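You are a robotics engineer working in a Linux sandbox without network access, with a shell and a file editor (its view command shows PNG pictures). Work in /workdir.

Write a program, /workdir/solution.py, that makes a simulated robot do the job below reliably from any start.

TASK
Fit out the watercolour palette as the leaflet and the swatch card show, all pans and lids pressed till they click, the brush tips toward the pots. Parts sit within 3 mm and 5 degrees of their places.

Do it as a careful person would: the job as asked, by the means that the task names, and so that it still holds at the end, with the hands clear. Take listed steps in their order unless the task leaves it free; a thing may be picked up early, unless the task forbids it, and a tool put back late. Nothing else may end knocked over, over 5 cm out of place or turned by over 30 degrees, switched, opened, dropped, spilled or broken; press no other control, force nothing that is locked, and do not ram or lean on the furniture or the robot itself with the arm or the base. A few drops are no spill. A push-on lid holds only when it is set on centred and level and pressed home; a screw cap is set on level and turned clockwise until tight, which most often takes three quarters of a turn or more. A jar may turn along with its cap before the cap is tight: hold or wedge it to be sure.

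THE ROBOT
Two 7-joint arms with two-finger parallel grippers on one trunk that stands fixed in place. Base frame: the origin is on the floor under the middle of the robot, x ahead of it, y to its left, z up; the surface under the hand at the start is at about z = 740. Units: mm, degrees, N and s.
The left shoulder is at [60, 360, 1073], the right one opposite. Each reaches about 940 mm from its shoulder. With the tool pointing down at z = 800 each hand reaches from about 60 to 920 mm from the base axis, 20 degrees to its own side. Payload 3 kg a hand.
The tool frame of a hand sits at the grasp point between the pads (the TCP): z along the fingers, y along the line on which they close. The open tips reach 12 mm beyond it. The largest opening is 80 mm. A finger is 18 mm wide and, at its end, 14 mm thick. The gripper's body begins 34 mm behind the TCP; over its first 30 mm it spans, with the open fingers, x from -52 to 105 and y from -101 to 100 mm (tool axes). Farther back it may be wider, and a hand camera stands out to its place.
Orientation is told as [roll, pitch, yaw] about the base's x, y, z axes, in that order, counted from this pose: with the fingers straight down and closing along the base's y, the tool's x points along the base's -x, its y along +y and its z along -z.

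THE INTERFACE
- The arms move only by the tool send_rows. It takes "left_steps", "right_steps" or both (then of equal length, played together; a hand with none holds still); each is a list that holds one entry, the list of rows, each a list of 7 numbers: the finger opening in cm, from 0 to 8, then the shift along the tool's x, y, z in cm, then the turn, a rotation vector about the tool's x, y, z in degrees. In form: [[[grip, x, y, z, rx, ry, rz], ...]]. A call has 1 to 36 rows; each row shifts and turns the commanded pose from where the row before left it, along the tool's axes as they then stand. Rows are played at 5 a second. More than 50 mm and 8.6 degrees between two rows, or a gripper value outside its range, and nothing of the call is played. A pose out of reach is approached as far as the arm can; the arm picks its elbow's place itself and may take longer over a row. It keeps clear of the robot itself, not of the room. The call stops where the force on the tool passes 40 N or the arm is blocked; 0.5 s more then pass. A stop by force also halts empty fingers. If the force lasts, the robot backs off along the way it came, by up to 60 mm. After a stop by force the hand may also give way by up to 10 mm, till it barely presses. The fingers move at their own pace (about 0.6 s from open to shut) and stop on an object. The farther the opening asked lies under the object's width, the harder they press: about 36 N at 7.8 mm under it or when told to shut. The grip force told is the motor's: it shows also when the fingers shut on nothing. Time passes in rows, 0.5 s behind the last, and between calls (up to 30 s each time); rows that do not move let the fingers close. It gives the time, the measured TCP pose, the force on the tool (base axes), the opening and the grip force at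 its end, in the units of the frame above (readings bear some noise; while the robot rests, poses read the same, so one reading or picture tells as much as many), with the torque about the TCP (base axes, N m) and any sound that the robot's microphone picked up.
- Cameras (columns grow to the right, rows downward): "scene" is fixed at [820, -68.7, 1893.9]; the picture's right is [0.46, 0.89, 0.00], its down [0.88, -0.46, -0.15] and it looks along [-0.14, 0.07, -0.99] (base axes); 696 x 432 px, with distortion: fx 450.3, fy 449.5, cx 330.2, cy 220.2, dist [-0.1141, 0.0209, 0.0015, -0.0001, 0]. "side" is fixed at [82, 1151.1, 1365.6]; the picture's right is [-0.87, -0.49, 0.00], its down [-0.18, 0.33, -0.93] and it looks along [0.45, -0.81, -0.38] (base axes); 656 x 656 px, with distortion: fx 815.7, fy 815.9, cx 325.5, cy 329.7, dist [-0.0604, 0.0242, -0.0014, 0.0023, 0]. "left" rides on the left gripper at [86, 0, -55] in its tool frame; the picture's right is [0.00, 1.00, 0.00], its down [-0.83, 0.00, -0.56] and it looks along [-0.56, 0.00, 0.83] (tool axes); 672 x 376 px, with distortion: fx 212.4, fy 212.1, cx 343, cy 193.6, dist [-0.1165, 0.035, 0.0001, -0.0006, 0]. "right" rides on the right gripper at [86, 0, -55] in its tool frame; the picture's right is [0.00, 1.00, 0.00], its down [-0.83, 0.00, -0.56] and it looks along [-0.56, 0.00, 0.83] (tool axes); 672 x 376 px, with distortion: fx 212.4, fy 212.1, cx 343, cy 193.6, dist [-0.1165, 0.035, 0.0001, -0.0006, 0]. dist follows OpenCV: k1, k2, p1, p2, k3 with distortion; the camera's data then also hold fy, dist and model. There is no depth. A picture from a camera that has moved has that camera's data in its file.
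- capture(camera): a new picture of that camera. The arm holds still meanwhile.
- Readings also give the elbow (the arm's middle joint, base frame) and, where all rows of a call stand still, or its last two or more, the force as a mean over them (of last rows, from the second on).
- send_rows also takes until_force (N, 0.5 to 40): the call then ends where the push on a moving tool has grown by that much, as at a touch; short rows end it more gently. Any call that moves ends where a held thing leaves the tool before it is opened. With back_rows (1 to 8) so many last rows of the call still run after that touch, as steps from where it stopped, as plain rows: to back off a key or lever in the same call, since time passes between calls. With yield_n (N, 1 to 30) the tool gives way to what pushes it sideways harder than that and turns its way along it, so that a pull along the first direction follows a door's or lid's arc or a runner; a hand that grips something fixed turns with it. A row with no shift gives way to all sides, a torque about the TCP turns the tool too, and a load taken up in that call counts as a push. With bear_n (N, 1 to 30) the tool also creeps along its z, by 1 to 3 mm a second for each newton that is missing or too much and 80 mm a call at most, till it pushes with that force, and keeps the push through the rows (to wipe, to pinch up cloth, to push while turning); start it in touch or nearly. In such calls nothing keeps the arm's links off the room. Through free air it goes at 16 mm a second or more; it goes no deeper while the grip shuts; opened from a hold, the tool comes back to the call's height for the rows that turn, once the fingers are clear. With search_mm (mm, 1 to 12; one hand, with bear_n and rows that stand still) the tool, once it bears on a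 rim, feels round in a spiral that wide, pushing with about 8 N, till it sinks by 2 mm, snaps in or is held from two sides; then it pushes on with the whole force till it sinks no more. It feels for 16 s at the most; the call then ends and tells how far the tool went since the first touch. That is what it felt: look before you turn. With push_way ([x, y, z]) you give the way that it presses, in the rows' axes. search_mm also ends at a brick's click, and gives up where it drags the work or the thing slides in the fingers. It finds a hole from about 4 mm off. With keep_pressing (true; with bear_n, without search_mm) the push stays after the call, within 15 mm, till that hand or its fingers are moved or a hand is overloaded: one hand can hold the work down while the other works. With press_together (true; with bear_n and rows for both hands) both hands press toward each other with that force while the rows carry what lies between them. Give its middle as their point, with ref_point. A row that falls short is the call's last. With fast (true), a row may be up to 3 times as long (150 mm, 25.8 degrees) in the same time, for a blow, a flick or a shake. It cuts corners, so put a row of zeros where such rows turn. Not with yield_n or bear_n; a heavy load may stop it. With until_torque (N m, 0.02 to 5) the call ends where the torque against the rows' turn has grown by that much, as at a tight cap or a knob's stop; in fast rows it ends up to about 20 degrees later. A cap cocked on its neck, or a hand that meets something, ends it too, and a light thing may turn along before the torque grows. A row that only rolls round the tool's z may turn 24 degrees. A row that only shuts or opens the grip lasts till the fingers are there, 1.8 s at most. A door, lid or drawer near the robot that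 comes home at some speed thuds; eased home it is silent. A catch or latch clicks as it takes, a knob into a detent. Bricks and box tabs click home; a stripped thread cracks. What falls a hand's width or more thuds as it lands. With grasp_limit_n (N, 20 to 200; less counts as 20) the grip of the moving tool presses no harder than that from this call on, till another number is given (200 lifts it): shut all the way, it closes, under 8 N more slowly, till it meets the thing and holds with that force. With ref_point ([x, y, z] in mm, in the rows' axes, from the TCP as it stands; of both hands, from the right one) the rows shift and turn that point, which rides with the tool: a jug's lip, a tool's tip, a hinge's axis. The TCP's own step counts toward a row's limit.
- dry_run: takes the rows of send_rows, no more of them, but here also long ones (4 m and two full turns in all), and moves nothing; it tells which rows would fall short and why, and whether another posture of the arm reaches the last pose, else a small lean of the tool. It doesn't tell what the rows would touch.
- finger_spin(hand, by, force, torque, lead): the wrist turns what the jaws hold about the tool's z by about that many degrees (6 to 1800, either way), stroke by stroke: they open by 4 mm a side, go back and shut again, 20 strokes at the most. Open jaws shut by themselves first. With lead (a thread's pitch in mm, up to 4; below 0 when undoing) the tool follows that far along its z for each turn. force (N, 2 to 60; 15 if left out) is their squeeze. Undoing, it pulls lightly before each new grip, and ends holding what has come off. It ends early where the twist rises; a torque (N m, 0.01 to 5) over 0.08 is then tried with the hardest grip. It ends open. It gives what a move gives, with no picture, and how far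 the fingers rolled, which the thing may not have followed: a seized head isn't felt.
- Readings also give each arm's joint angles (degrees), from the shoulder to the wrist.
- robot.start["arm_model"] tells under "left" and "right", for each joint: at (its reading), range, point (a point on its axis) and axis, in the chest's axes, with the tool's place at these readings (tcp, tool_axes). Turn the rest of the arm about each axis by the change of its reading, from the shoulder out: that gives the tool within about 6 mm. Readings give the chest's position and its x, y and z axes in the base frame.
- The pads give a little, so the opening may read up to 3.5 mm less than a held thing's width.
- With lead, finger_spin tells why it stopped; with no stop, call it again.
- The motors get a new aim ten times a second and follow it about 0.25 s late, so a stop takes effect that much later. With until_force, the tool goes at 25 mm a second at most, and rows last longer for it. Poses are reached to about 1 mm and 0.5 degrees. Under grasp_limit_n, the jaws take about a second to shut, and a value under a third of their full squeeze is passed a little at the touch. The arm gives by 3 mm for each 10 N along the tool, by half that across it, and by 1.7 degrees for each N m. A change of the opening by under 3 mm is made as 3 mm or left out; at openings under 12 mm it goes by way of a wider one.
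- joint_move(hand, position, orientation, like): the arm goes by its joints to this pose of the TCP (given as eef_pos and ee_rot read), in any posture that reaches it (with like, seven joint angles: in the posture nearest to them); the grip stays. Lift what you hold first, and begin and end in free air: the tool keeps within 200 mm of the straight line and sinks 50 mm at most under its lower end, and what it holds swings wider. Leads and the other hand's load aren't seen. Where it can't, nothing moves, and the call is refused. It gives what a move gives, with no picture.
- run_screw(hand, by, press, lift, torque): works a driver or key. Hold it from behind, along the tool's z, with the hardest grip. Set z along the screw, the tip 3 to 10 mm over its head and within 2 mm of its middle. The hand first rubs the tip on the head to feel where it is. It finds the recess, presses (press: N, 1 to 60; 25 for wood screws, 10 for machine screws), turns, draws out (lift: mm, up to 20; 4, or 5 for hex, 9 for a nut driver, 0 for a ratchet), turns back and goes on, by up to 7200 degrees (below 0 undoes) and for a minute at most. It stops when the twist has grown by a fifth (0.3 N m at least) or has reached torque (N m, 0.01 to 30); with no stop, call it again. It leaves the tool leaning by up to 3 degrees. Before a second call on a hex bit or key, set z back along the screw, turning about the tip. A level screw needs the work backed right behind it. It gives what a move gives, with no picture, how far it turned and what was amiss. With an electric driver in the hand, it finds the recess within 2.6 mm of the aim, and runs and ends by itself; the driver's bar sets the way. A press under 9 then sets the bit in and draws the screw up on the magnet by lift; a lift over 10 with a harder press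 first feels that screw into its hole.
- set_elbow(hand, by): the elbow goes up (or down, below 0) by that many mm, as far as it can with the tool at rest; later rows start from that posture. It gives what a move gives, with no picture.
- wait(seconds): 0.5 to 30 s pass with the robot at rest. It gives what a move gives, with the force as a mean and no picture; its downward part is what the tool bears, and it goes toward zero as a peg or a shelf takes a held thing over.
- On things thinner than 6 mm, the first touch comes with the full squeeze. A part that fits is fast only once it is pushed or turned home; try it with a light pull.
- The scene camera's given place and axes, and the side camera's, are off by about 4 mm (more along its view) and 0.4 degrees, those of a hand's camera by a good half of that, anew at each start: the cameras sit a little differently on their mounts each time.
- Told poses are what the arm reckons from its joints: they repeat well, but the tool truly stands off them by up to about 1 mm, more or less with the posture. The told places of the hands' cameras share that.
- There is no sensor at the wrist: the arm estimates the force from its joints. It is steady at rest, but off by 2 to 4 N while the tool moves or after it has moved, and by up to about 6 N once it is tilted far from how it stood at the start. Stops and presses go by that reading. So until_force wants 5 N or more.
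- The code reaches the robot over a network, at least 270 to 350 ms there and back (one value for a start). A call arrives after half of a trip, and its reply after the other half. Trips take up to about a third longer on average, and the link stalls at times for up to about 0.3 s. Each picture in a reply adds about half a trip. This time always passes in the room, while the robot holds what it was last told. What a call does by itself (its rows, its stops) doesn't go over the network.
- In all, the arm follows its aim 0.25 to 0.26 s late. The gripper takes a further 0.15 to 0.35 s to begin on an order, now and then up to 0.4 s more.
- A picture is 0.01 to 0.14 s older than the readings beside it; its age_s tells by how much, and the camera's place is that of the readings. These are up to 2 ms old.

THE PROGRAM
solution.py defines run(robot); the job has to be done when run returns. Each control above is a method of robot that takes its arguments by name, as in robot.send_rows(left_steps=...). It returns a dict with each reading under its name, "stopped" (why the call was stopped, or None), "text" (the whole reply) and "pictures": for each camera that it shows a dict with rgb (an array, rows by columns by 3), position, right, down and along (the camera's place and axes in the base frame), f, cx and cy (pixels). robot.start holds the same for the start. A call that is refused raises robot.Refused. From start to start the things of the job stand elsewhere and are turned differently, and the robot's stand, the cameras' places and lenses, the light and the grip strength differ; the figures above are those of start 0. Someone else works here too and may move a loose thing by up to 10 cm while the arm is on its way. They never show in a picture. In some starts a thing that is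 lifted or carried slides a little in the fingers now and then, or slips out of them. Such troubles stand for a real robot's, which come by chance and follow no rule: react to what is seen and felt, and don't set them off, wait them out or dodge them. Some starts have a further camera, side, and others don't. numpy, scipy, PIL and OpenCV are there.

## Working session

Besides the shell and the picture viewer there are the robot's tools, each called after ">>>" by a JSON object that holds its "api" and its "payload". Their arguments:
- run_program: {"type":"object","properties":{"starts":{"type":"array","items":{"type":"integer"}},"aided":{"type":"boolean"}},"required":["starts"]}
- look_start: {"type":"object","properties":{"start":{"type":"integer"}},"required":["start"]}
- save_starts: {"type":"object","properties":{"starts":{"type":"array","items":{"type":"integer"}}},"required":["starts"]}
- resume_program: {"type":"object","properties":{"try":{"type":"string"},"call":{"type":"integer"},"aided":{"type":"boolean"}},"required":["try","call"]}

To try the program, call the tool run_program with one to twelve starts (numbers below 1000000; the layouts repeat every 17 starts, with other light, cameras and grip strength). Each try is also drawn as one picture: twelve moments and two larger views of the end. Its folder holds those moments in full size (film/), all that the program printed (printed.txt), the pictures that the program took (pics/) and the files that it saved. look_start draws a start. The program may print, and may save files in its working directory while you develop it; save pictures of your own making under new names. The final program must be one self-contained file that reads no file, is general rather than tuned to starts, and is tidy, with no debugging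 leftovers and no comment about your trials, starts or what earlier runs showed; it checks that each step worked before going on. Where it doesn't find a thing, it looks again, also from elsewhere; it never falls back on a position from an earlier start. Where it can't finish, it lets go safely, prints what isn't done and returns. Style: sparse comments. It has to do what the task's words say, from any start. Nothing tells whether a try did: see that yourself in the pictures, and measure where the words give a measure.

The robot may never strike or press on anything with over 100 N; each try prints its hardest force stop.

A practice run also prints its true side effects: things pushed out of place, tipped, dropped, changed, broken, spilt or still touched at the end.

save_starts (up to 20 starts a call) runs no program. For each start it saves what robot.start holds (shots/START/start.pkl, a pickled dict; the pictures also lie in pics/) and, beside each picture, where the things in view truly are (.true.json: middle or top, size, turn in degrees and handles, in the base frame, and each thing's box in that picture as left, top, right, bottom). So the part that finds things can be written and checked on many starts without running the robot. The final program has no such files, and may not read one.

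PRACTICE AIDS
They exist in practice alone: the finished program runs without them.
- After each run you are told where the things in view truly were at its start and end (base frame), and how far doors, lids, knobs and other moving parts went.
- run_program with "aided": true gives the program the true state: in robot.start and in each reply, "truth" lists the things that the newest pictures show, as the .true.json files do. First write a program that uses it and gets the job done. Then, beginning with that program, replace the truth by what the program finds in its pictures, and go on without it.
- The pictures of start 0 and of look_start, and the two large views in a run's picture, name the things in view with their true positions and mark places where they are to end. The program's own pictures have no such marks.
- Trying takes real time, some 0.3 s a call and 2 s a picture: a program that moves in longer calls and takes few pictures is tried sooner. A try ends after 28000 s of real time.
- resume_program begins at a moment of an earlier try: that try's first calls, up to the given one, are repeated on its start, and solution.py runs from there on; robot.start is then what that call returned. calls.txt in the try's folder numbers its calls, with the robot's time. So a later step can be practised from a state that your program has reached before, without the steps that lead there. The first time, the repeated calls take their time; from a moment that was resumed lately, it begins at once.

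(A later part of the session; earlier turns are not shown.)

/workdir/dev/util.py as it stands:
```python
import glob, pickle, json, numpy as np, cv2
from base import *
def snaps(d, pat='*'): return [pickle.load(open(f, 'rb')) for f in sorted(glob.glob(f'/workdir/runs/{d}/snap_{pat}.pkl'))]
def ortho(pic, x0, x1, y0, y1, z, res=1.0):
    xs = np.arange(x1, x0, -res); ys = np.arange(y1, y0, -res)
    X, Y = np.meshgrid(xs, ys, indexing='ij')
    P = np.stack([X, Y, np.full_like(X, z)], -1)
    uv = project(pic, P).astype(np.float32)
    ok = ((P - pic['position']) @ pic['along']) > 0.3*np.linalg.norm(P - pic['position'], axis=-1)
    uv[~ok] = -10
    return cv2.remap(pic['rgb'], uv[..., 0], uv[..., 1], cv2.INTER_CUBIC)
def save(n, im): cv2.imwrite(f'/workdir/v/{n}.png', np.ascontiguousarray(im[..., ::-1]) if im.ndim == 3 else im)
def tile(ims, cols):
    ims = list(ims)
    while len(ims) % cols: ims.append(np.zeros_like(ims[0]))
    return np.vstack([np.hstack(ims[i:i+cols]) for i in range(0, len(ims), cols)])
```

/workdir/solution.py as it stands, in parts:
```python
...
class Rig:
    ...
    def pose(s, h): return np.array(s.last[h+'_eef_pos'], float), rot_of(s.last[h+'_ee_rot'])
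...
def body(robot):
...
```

>>> {"api": "run_program", "payload": {"starts": [0]}}

```text
start 0: the program ran to its end; ended at 198 s after 128 calls; force stops 0; side effects: none; picture: runs/009_start0/film.png
truly, at the start (base frame, mm): watercolour palette middle [590.0, 0.0, 753.0], turned -90.0 degrees; water pot middle [863.0, -423.0, 759.0], turned -87.0 degrees; water pot middle [684.0, -297.0, 759.0], turned -107.0 degrees; watercolour brush middle [757.0, 202.0, 758.0], turned -87.0 degrees; watercolour brush middle [717.0, 200.0, 758.0], turned -87.0 degrees; watercolour pan middle [425.0, -430.0, 746.0], turned 0.0 degrees; watercolour pan middle [450.0, 211.0, 746.0], turned 143.0 degrees; watercolour pan middle [577.0, -331.0, 746.0], turned 92.0 degrees; watercolour pan middle [550.0, 244.0, 746.0], turned -2.0 degrees; watercolour pan middle [693.0, 336.0, 746.0], turned 76.0 degrees; watercolour pan middle [515.0, -189.0, 746.0], turned 40.0 degrees; watercolour pan middle [719.0, 60.0, 746.0], turned 159.0 degrees; watercolour pan middle [738.0, -172.0, 746.0], turned -7.0 degrees; watercolour pan middle [484.0, -270.0, 746.0], turned -156.0 degrees; watercolour pan middle [411.0, -14.0, 746.0], turned 172.0 degrees; watercolour pan middle [463.0, 105.0, 746.0], turned 172.0 degrees
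truly, at the end (base frame, mm): watercolour palette middle [590.0, 0.0, 753.0], turned -90.0 degrees; water pot middle [642.0, -97.0, 770.0], turned -87.0 degrees; water pot middle [582.0, -97.0, 770.0], turned -106.0 degrees; watercolour brush middle [544.0, 20.0, 763.0], turned -90.0 degrees; watercolour brush middle [515.0, 21.0, 763.0], turned -90.0 degrees; watercolour pan middle [425.0, -430.0, 746.0], turned 0.0 degrees; watercolour pan middle [450.0, 211.0, 746.0], turned 143.0 degrees; watercolour pan middle [577.0, -331.0, 746.0], turned 92.0 degrees; watercolour pan middle [550.0, 244.0, 746.0], turned -2.0 degrees; watercolour pan middle [693.0, 336.0, 746.0], turned 76.0 degrees; watercolour pan middle [515.0, -189.0, 746.0], turned 40.0 degrees; watercolour pan middle [719.0, 60.0, 746.0], turned 159.0 degrees; watercolour pan middle [738.0, -172.0, 746.0], turned -7.0 degrees; watercolour pan middle [484.0, -270.0, 746.0], turned -156.0 degrees; watercolour pan middle [411.0, -14.0, 746.0], turned 172.0 degrees; watercolour pan middle [463.0, 105.0, 746.0], turned 172.0 degrees
```

```bash
cd /workdir && cut -c1-700 runs/009_start0/log.txt | sed 's/ \[\] t .*//'
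```

```text
{'stopped': None, 'right hand would fall short': 'row 1 (row 1: the arm is stretched; short by 5.0 mm and 0.0 degrees; no clear posture reaches the last pose from here; it does with the tool turned by [0.0, -30.0, 0.0] degrees about the base axes)', 'pictures': {}} right hand would fall short: row 1 (row 1: the arm is stretched; short by 5.0 mm and 0.0 degrees; no clear posture reaches the last pose from here; it does with the tool turned by [0.0, -30.0, 0.0] degrees about the base axes)
{'stopped': None, 'every row is in reach': '', 'pictures': {}} every row is in reach
BLUE POT
down z 768.6 err [ 0.7 -0.4  0.6] F [0.6, -1.7, -1.5] w 64.0 0.0
grip z 768.3 err [ 0.1 -0.1  0. ] F [-0.2, -0.9, -0.5] w 39.4 35.6
up z 819.7 err [-0.4  0.2 -0.3] F [0.7, 0.8, -1.4] w 39.4 36.3
hover z 801.4 err [-0.2 -0.1 -0.6] F [-0.5, 0.0, -3.0] w 39.4 36.5
hover z 790.9 err [-0.   0.3 -0.1] F [-0.4, -0.1, -1.4] w 39.4 35.7
bear6 z 783.7 err [ 1.1  0.3 -7.2] F [0.9, -1.1, 4.9] w 39.4 36.4
bear15 z 783.3 err [ 0.6 -0.3 -0.4] F [0.0, 0.5, 13.4] w 39.4 35.8
bear25 z 777.3 err [ 0.  -0.7 -6. ] F [-0.5, 2.4, 24.0] w 39.4 36.0
open z 776.4 err [ 0.6  0.1 -0.9] F [1.6, 0.6, -2.8] w 52.4 0.0
GREEN POT
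down z 768.4 err [ 0.7 -0.2  0.4] F [0.3, -1.4, -2.5] w 64.3 0.0
grip z 768.3 err [ 0.2 -0.4  0.1] F [0.4, -1.0, -2.6] w 39.0 36.1
up z 819.6 err [-0.4 -0.2 -0.4] F [0.6, -1.4, -2.9] w 39.0 36.1
hover z 801.8 err [ 0.5  0.8 -0.2] F [-0.6, -0.9, -0.7] w 39.0 35.9
hover z 790.9 err [ 0.3  0.5 -0.1] F [-0.2, 2.0, -2.4] w 39.0 36.1
bear6 z 779.3 err [ -0.8  -1.3 -11.7] F [0.1, -2.3, 3.1] w 39.0 35.9
bear15 z 779.1 err [ 0.3  0.2 -0.2] F [-0.9, -2.4, 13.7] w 39.0 36.1
bear25 z 778.9 err [ 0.2  0.3 -0.2] F [-0.6, -1.8, 24.8] w 39.0 35.5
open z 778.1 err [ 0.5 -0.5 -0.8] F [-1.0, 0.8, -3.6] w 52.0 0.1
BLUE LID
down z 754.9 err [ 0.4  1.1 -0.1] F [1.5, -0.7, -2.6] w 64.0 0.1
grip z 754.7 err [ 0.2 -0.1 -0.2] F [1.2, -0.7, -2.4] w 43.9 36.2
up z 824.4 err [-0.7  0.2 -0.6] F [-0.3, -1.3, -2.2] w 43.9 36.1
hover z 818.7 err [-0.4  0.1 -0.3] F [0.5, 1.3, -2.4] w 43.9 36.1
hover z 808.3 err [0.2 0.2 0.3] F [-1.4, -0.8, -2.1] w 43.9 36.4
bear6 z 803.3 err [ 0.9  0.6 -4.9] F [0.2, -1.2, 6.3] w 43.9 36.6
bear12 z 802.0 err [ 0.4 -0.5 -1.3] F [-1.2, -1.6, 10.9] w 43.9 36.0
bear18 z 793.2 err [ 0.2 -0.4 -8.8] F [0.2, -3.7, 17.0] w 43.9 35.5 ['heard: snap'] t 84.7
bear24 z 792.9 err [ 0.3  0.2 -0.3] F [-1.1, -2.7, 23.7] w 43.9 35.8
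bear30 z 792.7 err [ 0.3  0.1 -0.2] F [-1.7, -1.7, 29.9] w 43.8 35.5
open z 793.1 err [-0.2 -0.2  0.4] F [0.8, 0.0, -2.9] w 53.9 0.0
GREEN LID
down z 755.4 err [-1.  -0.4  0.4] F [0.1, -0.9, -1.7] w 63.8 0.1
grip z 755.1 err [-0.8 -0.2 -0.1] F [0.0, -0.8, -2.4] w 43.6 35.6
up z 824.5 err [ 1.2  0.4 -0.5] F [-0.6, 0.1, -4.1] w 43.6 36.3
hover z 819.6 err [-0.2  0.6  0.6] F [1.7, 1.4, -0.9] w 43.6 36.7
hover z 808.4 err [-0.5 -0.1  0.4] F [1.8, -0.5, -1.9] w 43.6 35.9
bear6 z 795.9 err [ -0.8  -0.  -12.3] F [-0.4, 1.4, 4.9] w 43.6 36.0
bear12 z 794.8 err [ 0.6 -0.3 -1.1] F [-0.4, -0.6, 12.3] w 43.6 35.8 ['heard: snap'] t 115.0
bear18 z 794.6 err [ 0.3  0.1 -0.2] F [-1.0, -2.5, 18.4] w 43.6 35.5
bear24 z 794.3 err [ 0.2  0.  -0.3] F [-1.3, -0.9, 23.3] w 43.6 36.0
bear30 z 792.6 err [ 0.   0.2 -1.7] F [-0.1, -2.1, 30.2] w 43.6 36.0
open z 793.1 err [-0.2 -0.1  0.5] F [1.6, -0.9, -0.1] w 53.5 0.0
RED
down z 765.1 err [0.3 0.2 0.1] F [0.7, 0.0, 1.2] w 24.4 0.0
grip z 765.3 err [0.1 0.  0.2] F [1.2, -0.7, 1.1] w 9.0 36.0
up z 809.5 err [-0.4  0.6 -0.5] F [0.4, -0.3, 0.2] w 9.0 36.4
hover z 789.9 err [-0.4  0.  -0.1] F [-0.3, 0.2, 1.5] w 9.0 36.5
hover z 779.1 err [-0.1  0.   0.1] F [-0.2, 0.4, 0.4] w 9.0 36.6
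bear6 z 770.2 err [-0.  -0.2 -8.8] F [-0.7, -0.3, 5.5] w 9.0 36.1
bear12 z 770.1 err [ 0.4 -0.5 -0.1] F [-0.5, -0.5, 11.6] w 9.0 36.3
bear18 z 769.7 err [ 0.3  0.1 -0.4] F [-1.2, 0.4, 17.7] w 9.0 35.9
bear25 z 768.6 err [ 0.1 -0.4 -1.1] F [0.0, -0.5, 20.8] w 9.2 36.6
open z 768.6 err [-0.3 -0.2  0. ] F [0.4, -1.4, 0.9] w 15.1 0.1
BLACK
down z 765.8 err [0.6 0.1 0.8] F [0.1, -1.6, 2.1] w 24.1 0.0
grip z 765.8 err [0.1 0.2 0.4] F [-0.1, -1.6, 1.6] w 9.0 36.2
up z 809.6 err [ 0.3  0.4 -0.4] F [1.0, -1.5, -0.4] w 9.0 36.1
hover z 788.6 err [ 0.   0.  -1.4] F [0.3, -0.4, 1.6] w 8.8 35.8
hover z 778.3 err [-0.2  0.2 -0.7] F [-0.8, -1.0, 2.1] w 8.8 36.2
bear6 z 772.0 err [ 0.   0.4 -6.6] F [0.1, -0.9, 5.3] w 8.8 36.1
bear12 z 771.4 err [ 0.  -0.2 -0.6] F [-0.6, 0.3, 13.2] w 8.8 36.2
bear18 z 771.4 err [ 0.2 -0.1  0. ] F [-1.4, -1.3, 19.0] w 8.8 36.4
bear25 z 771.1 err [ 0.2 -0.1 -0.3] F [-1.4, -0.8, 24.9] w 8.8 35.9
open z 771.2 err [-0.1  0.1  0.1] F [-0.3, -1.1, 0.6] w 14.8 0.1
```

```bash
cd /workdir
cd dev && python3 -c "
from util import *
import glob
def S(d,pat,i): return snaps(d,pat)[i]
def C(p): return cv2.resize(p['rgb'][::-1,::-1][20:200,224:448],None,fx=2,fy=2,interpolation=cv2.INTER_CUBIC)
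ims=[S('007_start0','*held',0),S('007_start0','*over',2),S('007_start0','*hover',3),S('009_start0','*hover',0),S('009_start0','*hover',3),S('009_start0','*hover',4),S('009_start0','*hover',7),S('009_start0','*hover',8),S('009_start0','*hover',11)]
save('a',tile([C(p) for p in ims],3))
"
```

```text
(no output)
```

View /workdir/v/a.png

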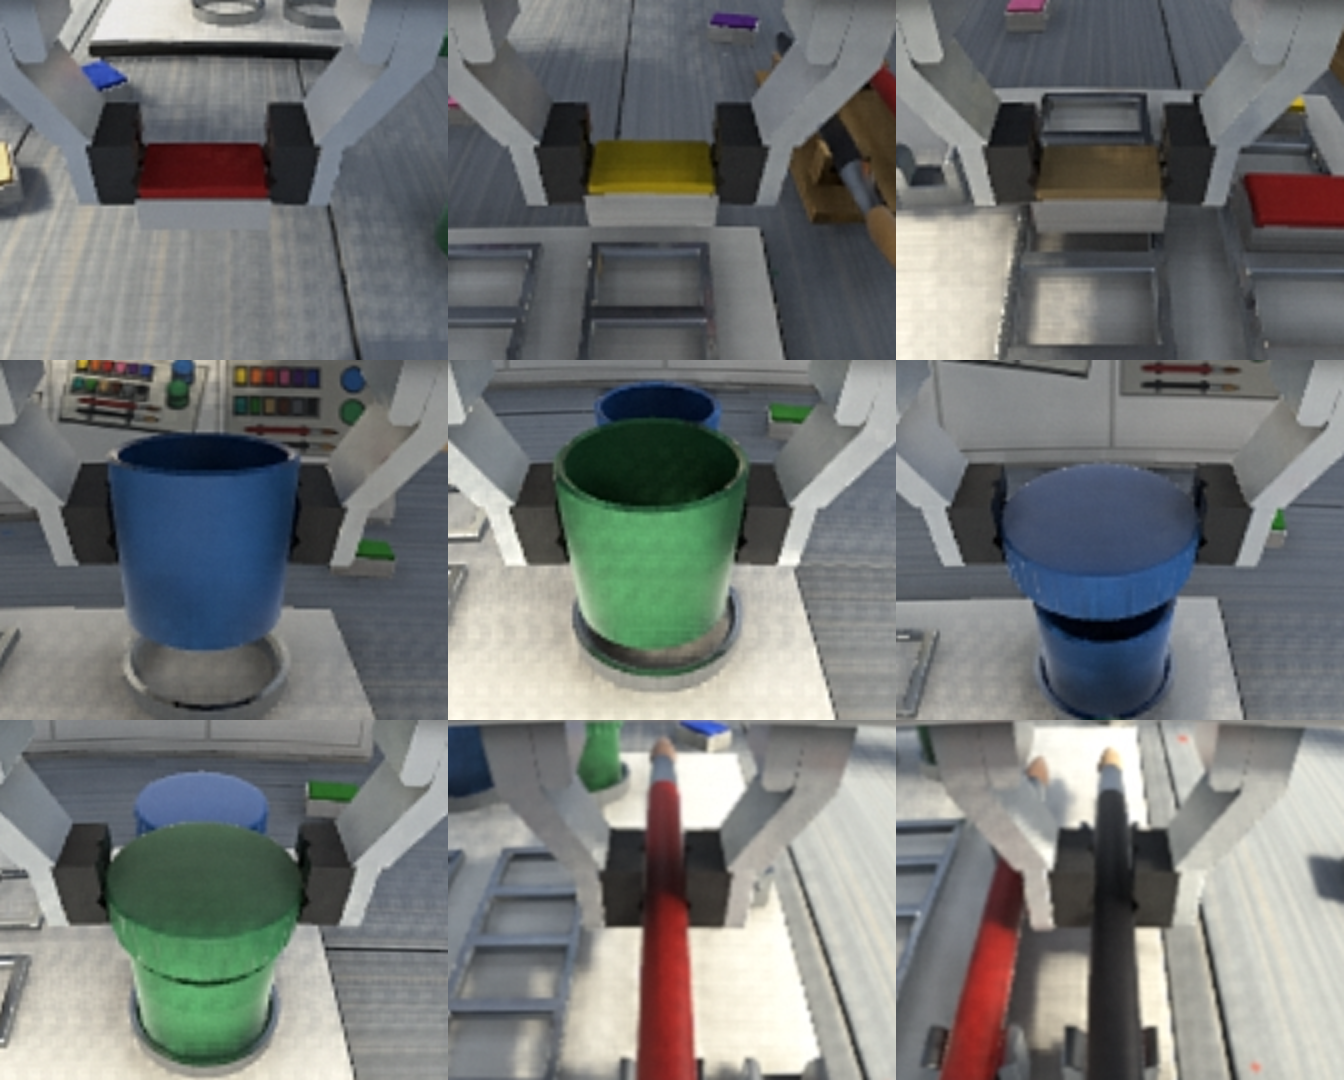

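```bash
mkdir -p /workdir/src && cd /workdir
cat > src/1_model.py <<'EOF'
"""Fits out the watercolour palette: pans row by row, pots, lids, brushes.

Millimetres and degrees in the base frame. The palette's own axes are u (toward the pots) and v (toward the back row).
"""
import cv2
import numpy as np
from scipy.optimize import linear_sum_assignment
from scipy.spatial.transform import Rotation

TABLE = 740.0
HANDS = ('left', 'right')
DOWN = np.diag([-1.0, 1.0, -1.0])

# The order of the swatch card, as the leaflet lays it out.
COLOURS = ('yellow', 'orange', 'red', 'pink', 'purple', 'blue', 'teal', 'green', 'beige', 'brown', 'grey', 'black')
WELLS = {c: (-117.5 + 27.0 * (i % 6), 52.0 - 54.0 * (i // 6)) for i, c in enumerate(COLOURS)}
RINGS = {'blue': (97.0, 52.0), 'green': (97.0, -8.0)}
BRUSH_PLACES = {'red': (-20.0, -47.0), 'black': (-20.0, -75.0)}
CLIPS = [(u, v) for u in (-79.5, 2.5) for _, v in BRUSH_PLACES.values()]
PLATE, WALL, RING, CLIP = 12.0, 15.5, 19.0, 25.5


def turn(yaw):
    c, s = np.cos(np.radians(yaw)), np.sin(np.radians(yaw))
    return np.array([[c, -s, 0.0], [s, c, 0.0], [0.0, 0.0, 1.0]])


def rotation(vector):
    return cv2.Rodrigues(np.radians(np.asarray(vector, float)))[0]


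def tool_axes(yaw, lean=0.0):
    """Lean tips the fingers away from the camera's side, about the line on which they close."""
    return turn(yaw) @ rotation([0, -lean, 0]) @ DOWN


def wrap(angle, period=360.0):
    return (angle + period / 2) % period - period / 2


def placed(points, pose):
    """Points of a thing in the base frame; pose is x, y, z of its foot and its yaw."""
    return np.asarray(points, float) @ turn(pose[3]).T + pose[:3]


def box(xs, ys, zs):
    return np.array([(x, y, z) for x in xs for y in ys for z in zs], float)


EOF
cat > src/2_view.py <<'EOF'
def finger_hulls(opening):
    hulls = [box((-50, 32), (-105, 105), (-60, -37))]
    for s in (-1, 1):
        y = s * opening / 2
        hulls.append(box((-10, 10), (y - s, y + 15 * s), (-6, 13.5)))
        hulls.append(np.vstack([box((-11, 11), (y + 6 * s, y + 17 * s), (0,)), box((-14, 14), (y + 12 * s, y + 42 * s), (-24,))]))
        hulls.append(box((-15, 15), (y + 8 * s, y + 42 * s), (-45, -22)))
    return hulls


class View:
    """A picture with its camera; mount corrects the told place of the camera, in the camera's axes."""

    def __init__(self, picture, mount, tool=None, opening=80.0):
        self.rgb = np.asarray(picture['rgb'])[..., :3]
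        self.log = cv2.GaussianBlur(np.log(self.rgb.astype(np.float32) + 14), (0, 0), 0.5)
        self.focal = np.array([picture['f'], picture.get('fy', picture['f'])])
        self.centre = np.array([picture['cx'], picture['cy']])
        self.dist = np.asarray(picture.get('dist', np.zeros(5)), float)
        left, _, right = np.linalg.svd(np.array([picture['right'], picture['down'], picture['along']]).T)
        self.told = np.asarray(picture['position'], float), left @ right
        self.tool = tool
        self.remount(mount)
        self.free = np.zeros(self.rgb.shape[:2], np.uint8)
        self.free[2:-2, 2:-2] = 1
        if tool is not None:
            for hull in finger_hulls(opening):
                self.cover(hull @ tool[1].T + tool[0], 3)

    def remount(self, mount):
        origin, axes = self.told
        self.origin, self.axes = origin + axes @ mount[:3], axes @ rotation(mount[3:])

    def project(self, points):
        d = (points - self.origin) @ self.axes
        depth = np.maximum(d[..., 2], 0.3 * np.hypot(d[..., 0], d[..., 1]) + 1e-6)
        x, y = d[..., 0] / depth, d[..., 1] / depth
        k1, k2, p1, p2, k3 = self.dist
        r2 = x * x + y * y
        scale = 1 + r2 * (k1 + r2 * (k2 + r2 * k3))
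        u = x * scale + 2 * p1 * x * y + p2 * (r2 + 2 * x * x)
        v = y * scale + p1 * (r2 + 2 * y * y) + 2 * p2 * x * y
        return np.stack([u, v], -1) * self.focal + self.centre

    def cover(self, corners, margin=2):
        """Leaves out the pixels behind a convex body."""
        blend = np.linspace(0, 1, 7)[:, None, None, None]
        points = (corners[:, None] * blend + corners[None] * (1 - blend)).reshape(-1, 3)
        points = points[(points - self.origin) @ self.axes[:, 2] > 5]
        if len(points) > 2:
            outline = cv2.convexHull(np.clip(self.project(points), -3000, 3000).round().astype(np.int32))
            cv2.fillConvexPoly(self.free, outline, 0)
            cv2.polylines(self.free, [outline], True, 0, 2 * margin)

    def pick(self, image, pixels, mode=cv2.INTER_LINEAR):
        pixels = np.asarray(pixels, np.float32)
        flat = pixels.reshape(-1, pixels.shape[-2], 2)
        out = cv2.remap(image, flat, None, mode, borderMode=cv2.BORDER_CONSTANT)
        return out.reshape(pixels.shape[:-1] + image.shape[2:])

    def sees(self, pixels):
        return self.pick(self.free, pixels, cv2.INTER_NEAREST) > 0

    def sharpness(self, points):
        """Pixels for each millimetre of a level surface, the poorer way."""
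        d = points - self.origin
        reach = np.linalg.norm(d, axis=-1)
        return self.focal[0] * np.abs(d[..., 2]) / reach ** 2


class Map:
    """Top view, at one height, of a piece of the table: edges (their angle doubled) and colours of several views."""

    def __init__(self, views, low, high, z, step=1.0):
        self.low, self.step = np.array(low[:2], float), step
        xs, ys = (np.arange(low[i], high[i], step, dtype=np.float32) for i in (0, 1))
        self.grid = np.stack([*np.meshgrid(xs, ys, indexing='ij'), np.full((len(xs), len(ys)), z, np.float32)], -1)
        shape = self.grid.shape[:2]
        self.edges, self.colour, self.weight = np.zeros(shape + (2,), np.float32), np.zeros(shape + (3,), np.float32), np.zeros(shape, np.float32)
        for view in views:
            self.add(view)
        self.edges /= self.weight[..., None] + 0.01
        self.colour /= self.weight[..., None] + 1e-6

    def add(self, view):
        coarse = self.grid[::8, ::8]
        rows, columns = np.nonzero(view.sees(view.project(coarse)) & (view.sharpness(coarse) > 0.25))
        if not len(rows):
            return
        part = np.s_[max(0, 8 * rows.min() - 8):8 * rows.max() + 9, max(0, 8 * columns.min() - 8):8 * columns.max() + 9]
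        pixels = view.project(self.grid[part])
        weight = np.clip(view.sharpness(self.grid[part]) - 0.25, 0, 0.7) ** 2 * view.sees(pixels)
        weight = cv2.erode(weight.astype(np.float32), np.ones((3, 3), np.uint8))
        image = cv2.GaussianBlur(view.pick(view.log, pixels), (0, 0), 0.7)
        gx, gy = cv2.Sobel(image, -1, 0, 1) / 8, cv2.Sobel(image, -1, 1, 0) / 8
        edges = np.stack([(gx * gx - gy * gy).mean(2), (2 * gx * gy).mean(2)], -1)
        edges /= np.linalg.norm(edges, axis=2, keepdims=True) + 0.04 ** 2
        self.edges[part] += edges * weight[..., None]
        self.colour[part] += image * weight[..., None]
        self.weight[part] += weight

    def kernel(self, points, values):
        cells = points[:, :2] / self.step
        half = int(np.abs(cells).max()) + 2
        kernel = np.zeros((2 * half + 1, 2 * half + 1), np.float32)
        base = np.floor(cells).astype(int)
        for corner in ((0, 0), (0, 1), (1, 0), (1, 1)):
            share = np.prod(1 - np.abs(cells - base - corner), axis=1)
            np.add.at(kernel, tuple((base + corner + half).T), values * share / len(points))
        return kernel

    def mean(self, image, points, values=1.0):
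        return cv2.filter2D(image, -1, self.kernel(points, values), borderType=cv2.BORDER_CONSTANT)

    def support(self, points, tangents):
        """For each place of an outline, how well the edges run along it."""
        doubled = 2 * np.arctan2(tangents[:, 1], tangents[:, 0])
        return -self.mean(self.edges[..., 0], points, np.cos(doubled)) - self.mean(self.edges[..., 1], points, np.sin(doubled))

    def peaks(self, score, least, apart, most):
        score = score.copy()
        found = []
        while len(found) < most and score.max() > least:
            cell = np.unravel_index(score.argmax(), score.shape)
            found.append((float(score[cell]), self.grid[cell].astype(float), cell))
            cv2.circle(score, (int(cell[1]), int(cell[0])), int(apart / self.step), -9, -1)
        return found


EOF
cat > dev/t.py <<'EOF'
import sys, glob, pickle, json, time
sys.path.insert(0, '/workdir/dev')
for _f in sorted(glob.glob('/workdir/src/[0-9]*.py')): exec(compile(open(_f).read(), _f, 'exec'))
def save(n, im): cv2.imwrite(f'/workdir/v/{n}.png', np.ascontiguousarray(im[..., ::-1]) if im.ndim == 3 else im)
def tile(ims, cols):
    ims = list(ims)
    while len(ims) % cols: ims.append(np.zeros_like(ims[0]))
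    return np.vstack([np.hstack(ims[i:i+cols]) for i in range(0, len(ims), cols)])
def rundir(n): return glob.glob(f'/workdir/runs/00[345]_start{n}')[0]
def oldviews(d, pat='*survey'):
    out = []
    for f in sorted(glob.glob(f'{d}/snap_{pat}.pkl')):
        p = pickle.load(open(f, 'rb')); h = f.split('/')[-1].split('_')[2]; r = p['reading']
        tool = None if h == 'scene' else (np.array(r[h+'_eef_pos']), Rotation.from_euler('xyz', r[h+'_ee_rot'], degrees=True).as_matrix() @ DOWN)
        v = View(p, np.zeros(6), tool, r.get(h+'_width', 80)); v.hand = h; out.append(v)
    return out
def truth(n):
    T = {}
    for f in glob.glob(f'/workdir/shots/{n % 17}/pics/*.true.json'):
        th = json.load(open(f))['things']
        if len(th) == 16:
            names = ['palette', 'blue pot', 'green pot', 'red brush', 'black brush'] + [c+' pan' for c in COLOURS[:11]]
            return {k: np.array(t['centre']+[t['yaw']]) for k, t in zip(names, th)}
def top(im): return np.ascontiguousarray(im[::-1, ::-1])
def unlog(c): return np.clip(np.exp(c)-14, 0, 255).astype(np.uint8)
EOF
cd dev && python3 -c "
from t import *
print([n for n in range(17) if truth(n) is None])
vs=oldviews(rundir(1)); t0=time.time()
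m=Map(vs,(300,-620),(1000,620),751.5); print(time.time()-t0)
e=np.linalg.norm(m.edges,axis=2)
save('a',np.vstack([top(unlog(m.colour))[:,60:-60],top(np.dstack([(e*255).astype(np.uint8)]*3))[60:-60,60:-60]]))
v2=oldviews('/workdir/runs/006_start0','*f[03]*')
def M(v): im=v.rgb.copy(); im[v.free==0]=im[v.free==0]//2+[100,0,0]; return top(im)[:190]
save('b',tile([M(vs[0]),M(vs[1]),M(v2[0]),M(v2[1])],2))
"
```

```text
[]
0.9772710800170898
```

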